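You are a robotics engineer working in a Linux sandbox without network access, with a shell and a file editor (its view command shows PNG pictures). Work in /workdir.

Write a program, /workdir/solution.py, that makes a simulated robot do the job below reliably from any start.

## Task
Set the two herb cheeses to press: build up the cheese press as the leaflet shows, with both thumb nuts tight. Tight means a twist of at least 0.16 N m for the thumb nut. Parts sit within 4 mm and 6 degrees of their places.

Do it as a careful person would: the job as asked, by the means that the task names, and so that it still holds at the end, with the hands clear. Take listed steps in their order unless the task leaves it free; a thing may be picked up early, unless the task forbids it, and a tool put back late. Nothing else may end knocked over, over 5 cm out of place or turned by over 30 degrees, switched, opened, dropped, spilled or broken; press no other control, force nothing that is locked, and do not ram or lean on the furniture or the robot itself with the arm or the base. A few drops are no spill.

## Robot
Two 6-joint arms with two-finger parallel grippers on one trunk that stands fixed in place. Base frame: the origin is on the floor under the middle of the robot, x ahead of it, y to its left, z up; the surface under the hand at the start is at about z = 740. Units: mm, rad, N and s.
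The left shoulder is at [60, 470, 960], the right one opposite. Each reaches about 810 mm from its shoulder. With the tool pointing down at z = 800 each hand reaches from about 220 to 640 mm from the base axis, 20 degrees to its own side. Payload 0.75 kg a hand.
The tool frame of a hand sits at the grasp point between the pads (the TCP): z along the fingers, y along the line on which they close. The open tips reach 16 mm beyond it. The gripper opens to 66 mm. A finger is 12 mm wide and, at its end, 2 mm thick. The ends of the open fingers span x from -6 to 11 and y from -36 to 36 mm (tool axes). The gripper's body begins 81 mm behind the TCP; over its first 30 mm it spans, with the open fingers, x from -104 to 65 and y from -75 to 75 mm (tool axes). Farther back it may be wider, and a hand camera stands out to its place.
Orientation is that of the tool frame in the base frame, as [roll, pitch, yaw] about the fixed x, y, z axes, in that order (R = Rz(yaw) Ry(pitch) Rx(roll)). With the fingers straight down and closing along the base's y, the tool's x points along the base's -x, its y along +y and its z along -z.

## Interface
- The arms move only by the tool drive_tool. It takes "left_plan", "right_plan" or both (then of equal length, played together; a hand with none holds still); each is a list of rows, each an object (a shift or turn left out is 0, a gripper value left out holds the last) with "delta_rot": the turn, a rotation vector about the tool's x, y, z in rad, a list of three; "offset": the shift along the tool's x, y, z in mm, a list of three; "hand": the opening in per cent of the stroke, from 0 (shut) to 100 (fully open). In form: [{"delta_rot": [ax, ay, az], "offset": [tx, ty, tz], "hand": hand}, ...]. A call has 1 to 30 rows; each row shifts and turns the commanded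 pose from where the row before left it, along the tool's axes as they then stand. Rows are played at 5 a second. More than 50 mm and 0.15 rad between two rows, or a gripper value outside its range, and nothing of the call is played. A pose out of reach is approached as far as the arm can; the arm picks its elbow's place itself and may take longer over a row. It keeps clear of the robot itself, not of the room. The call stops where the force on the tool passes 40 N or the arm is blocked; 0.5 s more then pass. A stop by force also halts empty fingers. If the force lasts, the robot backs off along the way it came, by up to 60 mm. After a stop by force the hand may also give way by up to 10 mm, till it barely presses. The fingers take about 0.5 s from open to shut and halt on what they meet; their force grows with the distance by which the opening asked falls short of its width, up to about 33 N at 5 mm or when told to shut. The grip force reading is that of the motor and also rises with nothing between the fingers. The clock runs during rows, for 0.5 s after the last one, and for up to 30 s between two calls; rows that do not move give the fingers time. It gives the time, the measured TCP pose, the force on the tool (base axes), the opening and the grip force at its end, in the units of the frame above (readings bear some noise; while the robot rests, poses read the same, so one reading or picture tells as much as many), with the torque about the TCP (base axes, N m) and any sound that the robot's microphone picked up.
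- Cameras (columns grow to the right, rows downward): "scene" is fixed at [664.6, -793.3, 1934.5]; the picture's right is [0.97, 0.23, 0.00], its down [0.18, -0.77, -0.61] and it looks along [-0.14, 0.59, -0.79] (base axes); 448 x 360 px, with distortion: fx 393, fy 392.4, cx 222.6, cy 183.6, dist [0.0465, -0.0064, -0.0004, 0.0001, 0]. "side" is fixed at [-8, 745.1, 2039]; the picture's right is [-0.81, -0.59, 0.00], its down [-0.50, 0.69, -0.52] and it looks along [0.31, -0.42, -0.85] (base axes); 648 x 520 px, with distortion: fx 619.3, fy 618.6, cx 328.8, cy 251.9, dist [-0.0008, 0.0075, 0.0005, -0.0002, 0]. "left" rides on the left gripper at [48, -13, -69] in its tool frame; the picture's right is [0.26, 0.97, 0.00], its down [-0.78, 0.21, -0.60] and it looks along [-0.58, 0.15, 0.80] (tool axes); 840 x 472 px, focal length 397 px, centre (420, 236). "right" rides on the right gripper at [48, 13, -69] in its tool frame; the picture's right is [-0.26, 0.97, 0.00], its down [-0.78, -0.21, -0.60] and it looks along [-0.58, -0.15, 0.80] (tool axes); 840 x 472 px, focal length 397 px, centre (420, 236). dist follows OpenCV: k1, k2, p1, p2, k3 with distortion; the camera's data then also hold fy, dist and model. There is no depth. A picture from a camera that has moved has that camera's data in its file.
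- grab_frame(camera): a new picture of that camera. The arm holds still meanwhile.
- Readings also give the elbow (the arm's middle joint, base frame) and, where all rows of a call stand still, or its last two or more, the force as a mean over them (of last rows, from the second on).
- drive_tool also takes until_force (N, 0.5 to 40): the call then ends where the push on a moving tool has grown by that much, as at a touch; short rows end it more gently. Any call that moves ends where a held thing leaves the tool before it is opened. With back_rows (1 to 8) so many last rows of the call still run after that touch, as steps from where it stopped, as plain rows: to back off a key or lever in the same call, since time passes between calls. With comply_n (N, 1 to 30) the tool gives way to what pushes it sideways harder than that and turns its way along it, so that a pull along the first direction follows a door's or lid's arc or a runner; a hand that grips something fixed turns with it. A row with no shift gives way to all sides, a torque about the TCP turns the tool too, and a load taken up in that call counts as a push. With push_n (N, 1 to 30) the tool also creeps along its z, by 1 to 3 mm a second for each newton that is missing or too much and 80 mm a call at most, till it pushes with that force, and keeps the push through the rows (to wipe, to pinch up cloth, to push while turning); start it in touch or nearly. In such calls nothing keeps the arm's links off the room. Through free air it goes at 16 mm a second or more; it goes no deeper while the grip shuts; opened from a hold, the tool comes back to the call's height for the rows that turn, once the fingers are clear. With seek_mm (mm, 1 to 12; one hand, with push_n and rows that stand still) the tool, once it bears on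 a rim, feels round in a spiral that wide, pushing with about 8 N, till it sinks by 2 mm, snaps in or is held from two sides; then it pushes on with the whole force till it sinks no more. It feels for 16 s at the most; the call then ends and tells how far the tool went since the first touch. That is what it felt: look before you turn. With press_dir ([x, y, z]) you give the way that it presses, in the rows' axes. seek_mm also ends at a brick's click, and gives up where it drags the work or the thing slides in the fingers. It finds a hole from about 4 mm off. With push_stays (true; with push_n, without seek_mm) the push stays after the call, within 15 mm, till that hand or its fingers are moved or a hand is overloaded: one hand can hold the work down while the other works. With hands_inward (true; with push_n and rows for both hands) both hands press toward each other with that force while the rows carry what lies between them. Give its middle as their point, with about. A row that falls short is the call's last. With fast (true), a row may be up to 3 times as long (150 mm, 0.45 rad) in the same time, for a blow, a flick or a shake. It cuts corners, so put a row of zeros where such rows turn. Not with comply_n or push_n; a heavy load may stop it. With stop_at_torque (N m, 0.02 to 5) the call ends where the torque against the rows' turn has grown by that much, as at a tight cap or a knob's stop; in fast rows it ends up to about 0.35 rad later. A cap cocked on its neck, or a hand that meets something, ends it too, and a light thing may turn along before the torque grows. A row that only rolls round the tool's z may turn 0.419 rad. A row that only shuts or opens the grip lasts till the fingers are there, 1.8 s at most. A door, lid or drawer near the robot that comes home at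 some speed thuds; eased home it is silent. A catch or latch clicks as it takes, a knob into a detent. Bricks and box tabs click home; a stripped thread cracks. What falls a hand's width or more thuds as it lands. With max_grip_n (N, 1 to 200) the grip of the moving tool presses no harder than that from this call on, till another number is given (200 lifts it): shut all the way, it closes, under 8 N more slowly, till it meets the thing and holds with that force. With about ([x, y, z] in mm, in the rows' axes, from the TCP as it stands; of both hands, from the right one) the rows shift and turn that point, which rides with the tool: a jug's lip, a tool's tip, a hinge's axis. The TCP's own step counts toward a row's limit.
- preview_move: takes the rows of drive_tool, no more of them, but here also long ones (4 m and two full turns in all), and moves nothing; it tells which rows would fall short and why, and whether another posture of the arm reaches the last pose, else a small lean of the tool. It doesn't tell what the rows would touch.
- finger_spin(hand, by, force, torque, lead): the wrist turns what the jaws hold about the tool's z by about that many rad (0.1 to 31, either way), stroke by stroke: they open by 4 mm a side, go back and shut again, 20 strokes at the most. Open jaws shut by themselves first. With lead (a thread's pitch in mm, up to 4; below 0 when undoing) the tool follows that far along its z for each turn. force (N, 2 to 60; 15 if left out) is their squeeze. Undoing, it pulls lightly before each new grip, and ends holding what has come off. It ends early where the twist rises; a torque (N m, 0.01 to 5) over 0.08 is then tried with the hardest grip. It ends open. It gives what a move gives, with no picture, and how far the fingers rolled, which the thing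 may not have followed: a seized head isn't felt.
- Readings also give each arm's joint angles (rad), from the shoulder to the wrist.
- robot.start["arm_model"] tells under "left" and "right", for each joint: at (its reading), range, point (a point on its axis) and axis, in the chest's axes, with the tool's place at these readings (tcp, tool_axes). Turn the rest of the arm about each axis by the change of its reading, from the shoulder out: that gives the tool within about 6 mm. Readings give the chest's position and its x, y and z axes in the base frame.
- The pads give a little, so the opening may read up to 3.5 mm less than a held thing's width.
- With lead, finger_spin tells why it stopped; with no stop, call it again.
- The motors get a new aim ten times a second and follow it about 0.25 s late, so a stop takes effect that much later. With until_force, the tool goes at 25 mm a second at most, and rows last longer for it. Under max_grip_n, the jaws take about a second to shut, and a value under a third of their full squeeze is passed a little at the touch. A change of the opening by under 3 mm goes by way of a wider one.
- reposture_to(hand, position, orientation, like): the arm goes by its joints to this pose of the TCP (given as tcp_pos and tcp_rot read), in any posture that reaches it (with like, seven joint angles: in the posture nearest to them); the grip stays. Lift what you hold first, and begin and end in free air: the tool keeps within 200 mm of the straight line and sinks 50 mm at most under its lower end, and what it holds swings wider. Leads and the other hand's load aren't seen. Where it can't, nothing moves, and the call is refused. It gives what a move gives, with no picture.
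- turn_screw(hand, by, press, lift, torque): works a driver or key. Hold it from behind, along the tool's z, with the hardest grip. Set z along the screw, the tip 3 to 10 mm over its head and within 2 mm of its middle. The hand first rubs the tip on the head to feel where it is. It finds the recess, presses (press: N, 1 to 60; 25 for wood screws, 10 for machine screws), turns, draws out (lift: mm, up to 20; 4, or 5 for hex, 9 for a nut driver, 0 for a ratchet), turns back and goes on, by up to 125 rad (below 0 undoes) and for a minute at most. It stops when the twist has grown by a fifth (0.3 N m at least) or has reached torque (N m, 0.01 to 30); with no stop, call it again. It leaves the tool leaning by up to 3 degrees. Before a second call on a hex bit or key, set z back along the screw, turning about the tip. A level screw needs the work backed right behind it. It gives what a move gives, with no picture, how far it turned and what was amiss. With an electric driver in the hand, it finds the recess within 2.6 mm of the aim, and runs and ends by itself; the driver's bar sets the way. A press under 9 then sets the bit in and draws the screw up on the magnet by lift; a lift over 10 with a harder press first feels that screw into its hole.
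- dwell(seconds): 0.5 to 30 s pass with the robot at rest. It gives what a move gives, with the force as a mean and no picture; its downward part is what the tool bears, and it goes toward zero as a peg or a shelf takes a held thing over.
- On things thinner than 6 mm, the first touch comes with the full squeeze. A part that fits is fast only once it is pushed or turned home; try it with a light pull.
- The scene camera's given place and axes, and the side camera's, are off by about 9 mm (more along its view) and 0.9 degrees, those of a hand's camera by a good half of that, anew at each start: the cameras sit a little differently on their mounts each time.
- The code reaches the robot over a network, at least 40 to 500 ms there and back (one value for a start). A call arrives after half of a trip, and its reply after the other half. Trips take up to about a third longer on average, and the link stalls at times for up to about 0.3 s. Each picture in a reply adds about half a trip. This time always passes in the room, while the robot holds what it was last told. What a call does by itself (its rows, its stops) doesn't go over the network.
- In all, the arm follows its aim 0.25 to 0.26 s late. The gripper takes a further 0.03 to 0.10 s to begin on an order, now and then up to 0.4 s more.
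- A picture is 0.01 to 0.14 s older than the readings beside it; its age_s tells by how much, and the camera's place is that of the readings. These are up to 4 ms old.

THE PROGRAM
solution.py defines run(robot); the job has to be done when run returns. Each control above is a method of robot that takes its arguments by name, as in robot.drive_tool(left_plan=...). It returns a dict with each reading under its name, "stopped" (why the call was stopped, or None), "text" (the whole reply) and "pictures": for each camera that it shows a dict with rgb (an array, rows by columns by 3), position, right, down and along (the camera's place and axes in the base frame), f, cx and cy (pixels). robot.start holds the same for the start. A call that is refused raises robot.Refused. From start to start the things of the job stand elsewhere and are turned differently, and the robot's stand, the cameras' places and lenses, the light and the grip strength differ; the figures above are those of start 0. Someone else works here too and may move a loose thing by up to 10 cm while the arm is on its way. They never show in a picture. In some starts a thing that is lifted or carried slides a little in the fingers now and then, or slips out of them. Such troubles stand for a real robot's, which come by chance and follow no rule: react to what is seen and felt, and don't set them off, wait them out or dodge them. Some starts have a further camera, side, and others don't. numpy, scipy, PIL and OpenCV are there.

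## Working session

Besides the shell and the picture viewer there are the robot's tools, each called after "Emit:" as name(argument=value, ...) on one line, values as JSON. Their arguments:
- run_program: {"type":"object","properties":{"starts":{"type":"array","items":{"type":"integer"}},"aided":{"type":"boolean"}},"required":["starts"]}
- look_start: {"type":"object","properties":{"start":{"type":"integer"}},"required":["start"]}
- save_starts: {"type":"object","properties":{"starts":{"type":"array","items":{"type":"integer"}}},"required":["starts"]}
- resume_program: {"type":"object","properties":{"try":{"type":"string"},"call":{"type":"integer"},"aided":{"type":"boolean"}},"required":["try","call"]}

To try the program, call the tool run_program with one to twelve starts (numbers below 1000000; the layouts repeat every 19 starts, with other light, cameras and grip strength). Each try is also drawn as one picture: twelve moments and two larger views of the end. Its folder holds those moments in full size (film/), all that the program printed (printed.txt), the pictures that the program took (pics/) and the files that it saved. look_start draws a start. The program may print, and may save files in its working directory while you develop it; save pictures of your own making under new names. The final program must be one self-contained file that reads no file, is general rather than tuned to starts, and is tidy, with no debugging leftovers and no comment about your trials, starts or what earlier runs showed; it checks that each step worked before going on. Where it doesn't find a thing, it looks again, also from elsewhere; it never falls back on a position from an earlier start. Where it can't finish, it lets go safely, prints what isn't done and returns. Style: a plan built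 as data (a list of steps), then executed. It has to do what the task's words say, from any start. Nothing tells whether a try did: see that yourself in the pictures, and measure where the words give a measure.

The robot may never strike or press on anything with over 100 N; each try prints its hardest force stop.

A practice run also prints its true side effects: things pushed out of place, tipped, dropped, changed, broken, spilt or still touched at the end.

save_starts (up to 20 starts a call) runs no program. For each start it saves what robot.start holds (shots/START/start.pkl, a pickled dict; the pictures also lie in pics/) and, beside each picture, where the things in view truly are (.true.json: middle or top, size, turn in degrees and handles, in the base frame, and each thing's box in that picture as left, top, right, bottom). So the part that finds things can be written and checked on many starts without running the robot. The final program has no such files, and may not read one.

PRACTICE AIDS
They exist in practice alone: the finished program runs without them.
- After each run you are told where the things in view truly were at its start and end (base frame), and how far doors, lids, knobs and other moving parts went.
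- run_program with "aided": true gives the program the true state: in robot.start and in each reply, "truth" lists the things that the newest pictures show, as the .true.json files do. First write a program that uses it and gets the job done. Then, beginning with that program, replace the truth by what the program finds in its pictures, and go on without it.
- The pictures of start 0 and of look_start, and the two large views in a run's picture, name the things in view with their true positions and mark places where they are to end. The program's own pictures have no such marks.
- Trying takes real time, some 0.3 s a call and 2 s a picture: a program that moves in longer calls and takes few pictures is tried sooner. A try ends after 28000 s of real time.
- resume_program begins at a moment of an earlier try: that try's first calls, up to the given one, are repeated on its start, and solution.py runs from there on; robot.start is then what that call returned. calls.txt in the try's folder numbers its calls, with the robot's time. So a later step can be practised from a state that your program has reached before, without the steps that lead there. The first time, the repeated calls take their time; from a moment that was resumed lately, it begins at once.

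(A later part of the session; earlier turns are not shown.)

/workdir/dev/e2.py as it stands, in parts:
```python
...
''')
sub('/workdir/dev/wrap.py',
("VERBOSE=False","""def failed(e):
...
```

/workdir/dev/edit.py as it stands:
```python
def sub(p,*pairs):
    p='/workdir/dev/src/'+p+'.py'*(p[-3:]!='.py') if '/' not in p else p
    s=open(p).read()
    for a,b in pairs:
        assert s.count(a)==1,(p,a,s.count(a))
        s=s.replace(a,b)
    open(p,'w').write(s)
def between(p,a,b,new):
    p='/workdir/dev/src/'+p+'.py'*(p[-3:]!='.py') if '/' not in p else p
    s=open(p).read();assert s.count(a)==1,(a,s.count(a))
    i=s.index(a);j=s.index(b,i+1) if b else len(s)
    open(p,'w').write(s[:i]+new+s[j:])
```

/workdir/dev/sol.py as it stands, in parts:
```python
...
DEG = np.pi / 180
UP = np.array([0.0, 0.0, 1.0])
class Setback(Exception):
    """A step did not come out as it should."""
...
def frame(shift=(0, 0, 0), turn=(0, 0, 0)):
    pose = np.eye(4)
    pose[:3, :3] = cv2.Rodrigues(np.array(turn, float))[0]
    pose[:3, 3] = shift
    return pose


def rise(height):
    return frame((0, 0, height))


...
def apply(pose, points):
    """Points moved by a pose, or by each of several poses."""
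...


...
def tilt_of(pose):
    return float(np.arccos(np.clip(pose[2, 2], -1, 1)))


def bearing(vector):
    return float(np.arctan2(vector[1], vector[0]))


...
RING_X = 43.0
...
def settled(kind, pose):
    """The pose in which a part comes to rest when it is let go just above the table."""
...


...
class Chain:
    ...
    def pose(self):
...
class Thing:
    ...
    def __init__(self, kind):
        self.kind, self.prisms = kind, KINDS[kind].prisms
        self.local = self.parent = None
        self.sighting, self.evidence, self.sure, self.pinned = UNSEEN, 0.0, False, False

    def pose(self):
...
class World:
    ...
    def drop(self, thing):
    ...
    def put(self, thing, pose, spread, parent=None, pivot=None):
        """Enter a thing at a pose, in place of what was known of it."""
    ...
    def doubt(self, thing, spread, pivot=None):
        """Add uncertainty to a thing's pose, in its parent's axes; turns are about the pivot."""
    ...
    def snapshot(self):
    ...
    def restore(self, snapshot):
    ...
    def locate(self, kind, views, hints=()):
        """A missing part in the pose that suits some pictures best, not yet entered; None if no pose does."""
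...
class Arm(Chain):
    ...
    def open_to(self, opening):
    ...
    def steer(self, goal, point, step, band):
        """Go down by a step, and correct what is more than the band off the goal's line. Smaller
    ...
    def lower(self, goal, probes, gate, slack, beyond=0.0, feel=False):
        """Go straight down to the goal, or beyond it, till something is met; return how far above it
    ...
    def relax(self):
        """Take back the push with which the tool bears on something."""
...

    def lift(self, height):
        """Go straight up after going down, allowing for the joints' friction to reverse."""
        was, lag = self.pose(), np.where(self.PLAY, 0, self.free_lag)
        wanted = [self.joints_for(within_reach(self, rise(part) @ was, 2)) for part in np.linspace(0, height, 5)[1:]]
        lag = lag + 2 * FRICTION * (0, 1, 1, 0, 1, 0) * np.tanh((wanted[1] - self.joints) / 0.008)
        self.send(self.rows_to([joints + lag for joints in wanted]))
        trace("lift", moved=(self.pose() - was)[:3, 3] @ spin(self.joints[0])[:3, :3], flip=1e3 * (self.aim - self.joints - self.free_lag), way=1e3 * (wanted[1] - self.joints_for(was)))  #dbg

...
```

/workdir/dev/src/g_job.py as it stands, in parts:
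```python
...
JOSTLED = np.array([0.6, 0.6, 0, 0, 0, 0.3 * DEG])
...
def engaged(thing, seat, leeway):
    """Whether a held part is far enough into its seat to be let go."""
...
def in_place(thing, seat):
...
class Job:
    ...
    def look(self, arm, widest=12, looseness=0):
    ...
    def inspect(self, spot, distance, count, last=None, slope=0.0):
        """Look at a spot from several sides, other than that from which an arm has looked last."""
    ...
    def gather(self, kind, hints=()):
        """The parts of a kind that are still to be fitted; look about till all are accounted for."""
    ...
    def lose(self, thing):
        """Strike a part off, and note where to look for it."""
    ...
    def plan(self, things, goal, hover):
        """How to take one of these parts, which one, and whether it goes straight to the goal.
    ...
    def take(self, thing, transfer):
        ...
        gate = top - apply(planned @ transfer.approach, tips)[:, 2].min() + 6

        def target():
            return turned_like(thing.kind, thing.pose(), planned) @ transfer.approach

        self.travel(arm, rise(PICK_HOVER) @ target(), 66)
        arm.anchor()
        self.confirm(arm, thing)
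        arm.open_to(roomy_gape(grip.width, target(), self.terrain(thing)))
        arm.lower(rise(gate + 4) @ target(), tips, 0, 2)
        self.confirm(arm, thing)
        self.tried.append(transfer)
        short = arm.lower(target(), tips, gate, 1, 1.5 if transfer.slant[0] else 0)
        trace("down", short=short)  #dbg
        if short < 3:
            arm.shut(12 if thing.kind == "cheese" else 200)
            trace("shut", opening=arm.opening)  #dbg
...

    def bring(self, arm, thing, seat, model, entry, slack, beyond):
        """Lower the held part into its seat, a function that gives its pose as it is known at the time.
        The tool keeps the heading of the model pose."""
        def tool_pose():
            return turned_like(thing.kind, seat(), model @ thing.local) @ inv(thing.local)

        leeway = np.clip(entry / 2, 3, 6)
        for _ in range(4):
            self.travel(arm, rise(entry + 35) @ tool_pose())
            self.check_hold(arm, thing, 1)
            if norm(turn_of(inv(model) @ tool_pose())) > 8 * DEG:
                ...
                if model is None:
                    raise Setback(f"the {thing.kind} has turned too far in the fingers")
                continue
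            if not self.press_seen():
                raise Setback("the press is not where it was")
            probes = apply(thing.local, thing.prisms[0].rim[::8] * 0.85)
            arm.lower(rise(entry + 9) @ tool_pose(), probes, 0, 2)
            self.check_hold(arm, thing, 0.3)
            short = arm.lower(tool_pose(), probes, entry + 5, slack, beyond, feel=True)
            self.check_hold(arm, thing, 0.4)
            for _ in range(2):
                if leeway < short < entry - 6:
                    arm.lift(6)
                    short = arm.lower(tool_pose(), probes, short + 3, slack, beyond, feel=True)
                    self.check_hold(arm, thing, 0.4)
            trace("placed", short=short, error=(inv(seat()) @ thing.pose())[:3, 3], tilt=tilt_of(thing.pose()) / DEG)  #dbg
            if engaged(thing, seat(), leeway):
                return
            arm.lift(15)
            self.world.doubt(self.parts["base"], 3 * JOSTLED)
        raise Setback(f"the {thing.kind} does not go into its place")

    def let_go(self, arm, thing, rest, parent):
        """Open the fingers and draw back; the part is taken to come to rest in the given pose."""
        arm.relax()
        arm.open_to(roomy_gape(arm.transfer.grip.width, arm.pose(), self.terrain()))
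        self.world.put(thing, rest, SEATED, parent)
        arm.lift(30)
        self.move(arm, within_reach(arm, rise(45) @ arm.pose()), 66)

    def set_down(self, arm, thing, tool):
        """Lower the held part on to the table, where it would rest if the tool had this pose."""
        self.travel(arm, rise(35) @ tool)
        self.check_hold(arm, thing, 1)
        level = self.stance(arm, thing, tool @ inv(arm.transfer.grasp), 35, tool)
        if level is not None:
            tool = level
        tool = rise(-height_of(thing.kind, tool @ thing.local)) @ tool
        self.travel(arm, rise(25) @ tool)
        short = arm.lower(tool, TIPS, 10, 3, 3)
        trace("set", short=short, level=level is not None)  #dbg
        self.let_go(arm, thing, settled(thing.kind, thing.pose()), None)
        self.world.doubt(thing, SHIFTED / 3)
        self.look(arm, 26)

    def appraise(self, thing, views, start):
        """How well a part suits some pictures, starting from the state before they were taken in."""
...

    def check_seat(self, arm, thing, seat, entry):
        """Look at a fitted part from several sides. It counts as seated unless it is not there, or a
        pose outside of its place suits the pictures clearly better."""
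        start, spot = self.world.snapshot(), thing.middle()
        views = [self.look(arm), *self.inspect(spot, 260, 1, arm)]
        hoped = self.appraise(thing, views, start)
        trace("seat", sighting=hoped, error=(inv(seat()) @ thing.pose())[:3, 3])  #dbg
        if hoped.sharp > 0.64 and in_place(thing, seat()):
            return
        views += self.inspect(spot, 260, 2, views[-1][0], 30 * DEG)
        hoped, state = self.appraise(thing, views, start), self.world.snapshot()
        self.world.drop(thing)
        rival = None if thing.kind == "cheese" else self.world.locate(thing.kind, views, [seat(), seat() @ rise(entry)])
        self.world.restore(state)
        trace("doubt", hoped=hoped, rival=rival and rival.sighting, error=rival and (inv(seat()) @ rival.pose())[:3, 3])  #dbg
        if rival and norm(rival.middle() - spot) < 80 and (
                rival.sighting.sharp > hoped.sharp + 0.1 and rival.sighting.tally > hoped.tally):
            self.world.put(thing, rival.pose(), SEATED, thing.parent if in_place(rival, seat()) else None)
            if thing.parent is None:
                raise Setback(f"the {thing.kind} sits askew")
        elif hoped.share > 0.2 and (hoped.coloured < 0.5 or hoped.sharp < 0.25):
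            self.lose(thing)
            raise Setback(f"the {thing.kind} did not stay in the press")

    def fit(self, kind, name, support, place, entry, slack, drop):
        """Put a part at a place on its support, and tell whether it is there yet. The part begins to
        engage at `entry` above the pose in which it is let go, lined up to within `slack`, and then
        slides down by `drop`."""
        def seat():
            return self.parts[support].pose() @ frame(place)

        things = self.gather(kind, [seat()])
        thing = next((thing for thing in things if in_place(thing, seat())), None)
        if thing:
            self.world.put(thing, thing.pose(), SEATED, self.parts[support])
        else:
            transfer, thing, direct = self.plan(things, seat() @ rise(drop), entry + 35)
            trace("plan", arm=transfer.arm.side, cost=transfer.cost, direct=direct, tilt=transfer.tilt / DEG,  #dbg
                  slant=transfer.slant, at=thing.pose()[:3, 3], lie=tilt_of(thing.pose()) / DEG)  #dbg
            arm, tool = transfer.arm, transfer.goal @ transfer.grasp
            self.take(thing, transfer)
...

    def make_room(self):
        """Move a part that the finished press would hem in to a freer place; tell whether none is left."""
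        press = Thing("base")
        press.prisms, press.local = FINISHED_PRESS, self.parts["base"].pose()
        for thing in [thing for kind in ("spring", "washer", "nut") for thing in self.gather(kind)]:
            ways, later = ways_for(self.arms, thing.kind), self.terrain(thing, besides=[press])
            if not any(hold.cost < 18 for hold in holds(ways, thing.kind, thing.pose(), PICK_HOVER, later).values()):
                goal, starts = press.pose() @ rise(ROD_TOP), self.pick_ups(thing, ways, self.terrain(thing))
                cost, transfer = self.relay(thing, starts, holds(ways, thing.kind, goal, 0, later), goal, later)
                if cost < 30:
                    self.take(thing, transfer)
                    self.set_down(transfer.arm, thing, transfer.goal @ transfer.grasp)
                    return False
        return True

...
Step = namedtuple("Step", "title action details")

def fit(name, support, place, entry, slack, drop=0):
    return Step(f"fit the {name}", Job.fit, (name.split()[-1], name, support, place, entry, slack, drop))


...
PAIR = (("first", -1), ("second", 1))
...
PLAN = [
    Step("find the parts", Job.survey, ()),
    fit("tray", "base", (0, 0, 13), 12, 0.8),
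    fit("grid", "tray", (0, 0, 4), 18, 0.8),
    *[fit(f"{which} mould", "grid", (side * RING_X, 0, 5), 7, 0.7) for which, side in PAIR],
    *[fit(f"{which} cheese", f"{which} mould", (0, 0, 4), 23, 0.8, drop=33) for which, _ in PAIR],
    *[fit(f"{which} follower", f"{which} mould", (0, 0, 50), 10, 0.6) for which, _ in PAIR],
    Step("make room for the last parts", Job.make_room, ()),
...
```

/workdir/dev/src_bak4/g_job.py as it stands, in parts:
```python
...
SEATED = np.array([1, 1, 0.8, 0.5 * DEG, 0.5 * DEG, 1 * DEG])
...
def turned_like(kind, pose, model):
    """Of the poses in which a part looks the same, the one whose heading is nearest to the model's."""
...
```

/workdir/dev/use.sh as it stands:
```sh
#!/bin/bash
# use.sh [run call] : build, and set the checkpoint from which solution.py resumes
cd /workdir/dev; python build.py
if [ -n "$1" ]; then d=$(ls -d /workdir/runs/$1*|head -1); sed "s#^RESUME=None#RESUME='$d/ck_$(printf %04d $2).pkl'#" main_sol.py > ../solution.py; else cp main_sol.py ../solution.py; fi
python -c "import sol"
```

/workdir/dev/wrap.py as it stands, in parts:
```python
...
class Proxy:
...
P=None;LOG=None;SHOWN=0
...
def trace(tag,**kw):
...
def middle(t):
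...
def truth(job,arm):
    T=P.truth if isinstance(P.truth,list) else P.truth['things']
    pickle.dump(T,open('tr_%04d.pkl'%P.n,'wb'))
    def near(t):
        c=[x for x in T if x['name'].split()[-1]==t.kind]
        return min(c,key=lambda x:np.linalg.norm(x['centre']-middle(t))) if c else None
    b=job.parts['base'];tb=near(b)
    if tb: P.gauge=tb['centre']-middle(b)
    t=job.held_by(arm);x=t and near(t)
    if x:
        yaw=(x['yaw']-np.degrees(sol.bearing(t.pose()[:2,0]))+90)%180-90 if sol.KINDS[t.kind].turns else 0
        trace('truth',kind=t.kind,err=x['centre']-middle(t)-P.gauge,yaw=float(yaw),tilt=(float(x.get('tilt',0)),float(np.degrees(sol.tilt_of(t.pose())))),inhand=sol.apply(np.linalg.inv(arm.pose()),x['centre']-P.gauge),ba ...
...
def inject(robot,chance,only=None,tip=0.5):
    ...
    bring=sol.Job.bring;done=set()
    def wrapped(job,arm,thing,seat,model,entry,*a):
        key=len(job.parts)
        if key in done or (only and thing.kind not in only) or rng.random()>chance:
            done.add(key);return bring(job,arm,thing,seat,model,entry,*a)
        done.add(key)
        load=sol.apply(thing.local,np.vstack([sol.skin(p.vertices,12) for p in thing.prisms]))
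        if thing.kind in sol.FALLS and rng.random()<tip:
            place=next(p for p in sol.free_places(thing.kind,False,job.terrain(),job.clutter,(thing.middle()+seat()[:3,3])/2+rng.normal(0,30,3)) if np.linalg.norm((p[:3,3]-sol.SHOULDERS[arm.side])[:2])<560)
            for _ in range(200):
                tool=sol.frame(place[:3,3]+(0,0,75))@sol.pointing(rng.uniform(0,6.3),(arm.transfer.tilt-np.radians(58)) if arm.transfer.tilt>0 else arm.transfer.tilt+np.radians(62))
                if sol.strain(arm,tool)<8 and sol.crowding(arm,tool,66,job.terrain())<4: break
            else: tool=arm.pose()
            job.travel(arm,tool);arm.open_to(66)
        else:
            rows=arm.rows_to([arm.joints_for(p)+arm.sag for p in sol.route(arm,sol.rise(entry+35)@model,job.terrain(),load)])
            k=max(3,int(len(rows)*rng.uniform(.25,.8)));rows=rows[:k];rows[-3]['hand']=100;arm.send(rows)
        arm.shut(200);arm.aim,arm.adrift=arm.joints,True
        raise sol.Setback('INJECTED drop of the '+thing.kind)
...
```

```bash
cd /workdir/dev; cat > /tmp/e.py <<'EOF'
import sys
sys.path.insert(0,'/workdir/dev')
from edit import *
sub('d_world',
("        self.local = self.parent = None\n","        self.local, self.parent, self.place = None, None, np.zeros(3)\n"))
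sub('f_arm',
('''    def lift(self, height):''','''    def slide(self, goal, point):
        """Bring a point that rides with the tool on to its line, without going up or down."""
        level = apply(self.pose(), point)[2]
        for _ in range(9):
            here = apply(self.pose(), point)
            trace("slide", gap=here - apply(goal, point), force=self.force)  #dbg
            if norm((here - apply(goal, point))[:2]) < 0.6:
                return
            self.steer(goal, point, 0.5 * (here[2] - level), 0.3)
        self.relax()

    def lift(self, height):'''))
sub('g_job',
('''    def bring(self, arm, thing, seat, model, entry, slack, beyond):
        """Lower the held part into its seat, a function that gives its pose as it is known at the time.
        The tool keeps the heading of the model pose."""''',
'''    def jostle(self, part):
        """Allow for a part of the press, and those under it, having been pushed about within their play."""
        self.world.doubt(part, JOSTLED * (2.5 if part.kind == "grid" else 1))
        if part.parent and part.parent.parent:
            self.jostle(part.parent)

    def bring(self, arm, thing, support, seat, model, entry, slack, beyond):
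        """Lower the held part into its seat, a function that gives its pose as it is known at the time.
        The tool keeps the heading of the model pose."""'''),
("""            short = arm.lower(tool_pose(), probes, entry + 5, slack, beyond, feel=True)
""","""            short = arm.lower(tool_pose(), probes, entry + 5, slack, beyond, feel=True)
            self.jostle(support)
"""),
("""            if engaged(thing, seat(), leeway):
                return
""","""            if engaged(thing, seat(), leeway):
                return arm.relax()
"""),
("""        arm.relax()
        arm.open_to(roomy""","""        arm.open_to(roomy"""),
("""        self.let_go(arm, thing, settled(""","""        arm.relax()
        self.let_go(arm, thing, settled("""),
)
between('g_job','    def check_seat(self','    def make_room','''    def check_seat(self, arm, thing, seat, entry):
        """Look at a fitted part from several sides. It counts as seated unless it is not there, or
        is clearly seen outside of its place."""
        start, spot = self.world.snapshot(), thing.middle()
        views = [self.look(arm), *self.inspect(spot, 260, 1, arm)]
        sighting = self.appraise(thing, views, start)
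        trace("seat", sighting=sighting, error=(inv(seat()) @ thing.pose())[:3, 3], home=(inv(self.parts["base"].pose()) @ thing.pose())[:3, 3])  #dbg
        if sighting.sharp > 0.64 and in_place(thing, seat()):
            return
        views += self.inspect(spot, 260, 2, views[-1][0], 30 * DEG)
        sighting, state = self.appraise(thing, views, start), self.world.snapshot()
        self.world.drop(thing)
        rival = self.world.locate(thing.kind, views, [seat(), seat() @ rise(entry)])
        self.world.restore(state)
        trace("doubt", hoped=sighting, rival=rival and rival.sighting, error=rival and (inv(seat()) @ rival.pose())[:3, 3])  #dbg
        if rival and norm(rival.middle() - spot) < 80 and (
                rival.sighting.sharp > sighting.sharp + 0.1 and rival.sighting.tally > sighting.tally):
            sighting = rival.sighting
            self.world.put(thing, rival.pose(), SEATED, thing.parent)
        if sighting.share > 0.2 and (sighting.coloured < 0.5 or sighting.sharp < 0.25):
            self.lose(thing)
            raise Setback(f"the {thing.kind} did not stay in the press")
        if sighting.sharp > 0.5 and not in_place(thing, seat()):
            self.world.put(thing, thing.pose(), SEATED)
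            raise Setback(f"the {thing.kind} sits askew")

    def fit(self, kind, name, under, place, entry, slack, drop):
        """Put a part on the one under it, at a place in the base's frame, and tell whether it is there yet.
        The part begins to engage at `entry` above the pose in which it is let go, lined up to within
        `slack`, and then slides down by `drop`."""
        base, support = self.parts["base"], self.parts[under]

        def seat():
            return turned_like(support.kind, support.pose(), base.pose()) @ frame(place - support.place)

        things = self.gather(kind, [seat()])
        thing = next((thing for thing in things if in_place(thing, seat())), None)
        if thing:
            self.world.put(thing, thing.pose(), SEATED, support)
        else:
            transfer, thing, direct = self.plan(things, seat() @ rise(drop), entry + 35)
            trace("plan", arm=transfer.arm.side, cost=transfer.cost, direct=direct, tilt=transfer.tilt / DEG,  #dbg
                  slant=transfer.slant, at=thing.pose()[:3, 3], lie=tilt_of(thing.pose()) / DEG)  #dbg
            arm, tool = transfer.arm, transfer.goal @ transfer.grasp
            self.take(thing, transfer)
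            if not direct:
                self.set_down(arm, thing, tool)
                return False
            self.world.doubt(support, JOSTLED)
            self.bring(arm, thing, support, lambda: seat() @ rise(drop), tool, entry, slack, 0 if drop else 3)
            if support is not base:  # the plays of stacked parts must not add up
                centred = turned_like(kind, base.pose() @ frame(place + drop * UP), thing.pose())
                arm.slide(centred @ inv(thing.local), thing.local[:3, 3])
            near = inv(seat()) @ thing.pose()
            self.let_go(arm, thing, seat() @ frame(near[:3, 3] * (1, 1, 0), UP * bearing(near[:2, 0])), support)
            self.jostle(support)
            self.check_seat(arm, thing, seat, entry)
        self.parts[name], thing.place = thing, place
        self.tried.clear()
        return True

''')
sub('g_job',
('''def fit(name, support, place, entry, slack, drop=0):
    return Step(f"fit the {name}", Job.fit, (name.split()[-1], name, support, place, entry, slack, drop))
''','''def fit(name, under, place, entry, slack, drop=0):
    return Step(f"fit the {name}", Job.fit, (name.split()[-1], name, under, np.array(place), entry, slack, drop))
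'''),
('fit("grid", "tray", (0, 0, 4), 18, 0.8)','fit("grid", "tray", (0, 0, 17), 18, 0.8)'),
('"grid", (side * RING_X, 0, 5), 7, 0.7)','"grid", (side * RING_X, 0, 22), 7, 0.7)'),
('f"{which} mould", (0, 0, 4), 23, 0.8, drop=33) for which, _ in PAIR]','f"{which} mould", (side * RING_X, 0, 26), 23, 0.8, drop=33) for which, side in PAIR]'),
('f"{which} mould", (0, 0, 50), 10, 0.6) for which, _ in PAIR]','f"{which} mould", (side * RING_X, 0, 72), 10, 0.6) for which, side in PAIR]'),
)
sub('/workdir/dev/wrap.py',("def wrapped(job,arm,thing,seat,model,entry,*a):","def wrapped(job,arm,thing,support,seat,model,entry,*a):"),("return bring(job,arm,thing,seat,model,entry,*a)","return bring(job,arm,thing,support,seat,model,entry,*a)"),
("if tb: P.gauge=tb['centre']-middle(b)","if tb: P.gauge=tb['centre']-middle(b)+(0,0,4.9)"))
EOF
python /tmp/e.py; cat >> dbg.py <<'EOF'
    for s in PLAN:
        if s.action is Job.fit and s.details[1] in job.parts and not hasattr(job.parts[s.details[1]],'place'): job.parts[s.details[1]].place=s.details[3]
    for t in job.world.things: t.place=getattr(t,'place',np.zeros(3))
EOF
./use.sh; grep -n "rival = \|cheese" src/g_job.py
```

```text
277:            arm.shut(12 if thing.kind == "cheese" else 200)
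389:        rival = self.world.locate(thing.kind, views, [seat(), seat() @ rise(entry)])
582:    *[fit(f"{which} cheese", f"{which} mould", (side * RING_X, 0, 26), 23, 0.8, drop=33) for which, side in PAIR],
621:    print("Not done: " + "; ".join(step.title for step in to_do) if to_do else "The cheeses are set to press.")
```

```bash
cd /workdir; ls; cat solution.py; wc -l dev/src/*; ls runs | tail -5; ls /tmp/*.py
```

```text
dev
pics
runs
shots
solution.py
start0
view
import sys
sys.path.insert(0,'/workdir/dev')
import wrap,sol,traceback
RESUME=None
def run(robot):
    P=wrap.setup(robot,RESUME)
    #EXTRA
    try: sol.run(P)
    except BaseException:
        traceback.print_exc(file=sys.stdout);wrap.dump(wrap.JOB,'fail.pkl')
    85 dev/src/a_geometry.py
   149 dev/src/b_shapes.py
   285 dev/src/c_vision.py
   589 dev/src/d_world.py
   338 dev/src/e_planning.py
   195 dev/src/f_arm.py
   621 dev/src/g_job.py
  2262 total
034_start28
034_start29
034_start30
034_start31
034_start32
/tmp/a.py
/tmp/e.py
/tmp/hist.py
/tmp/st.py
```

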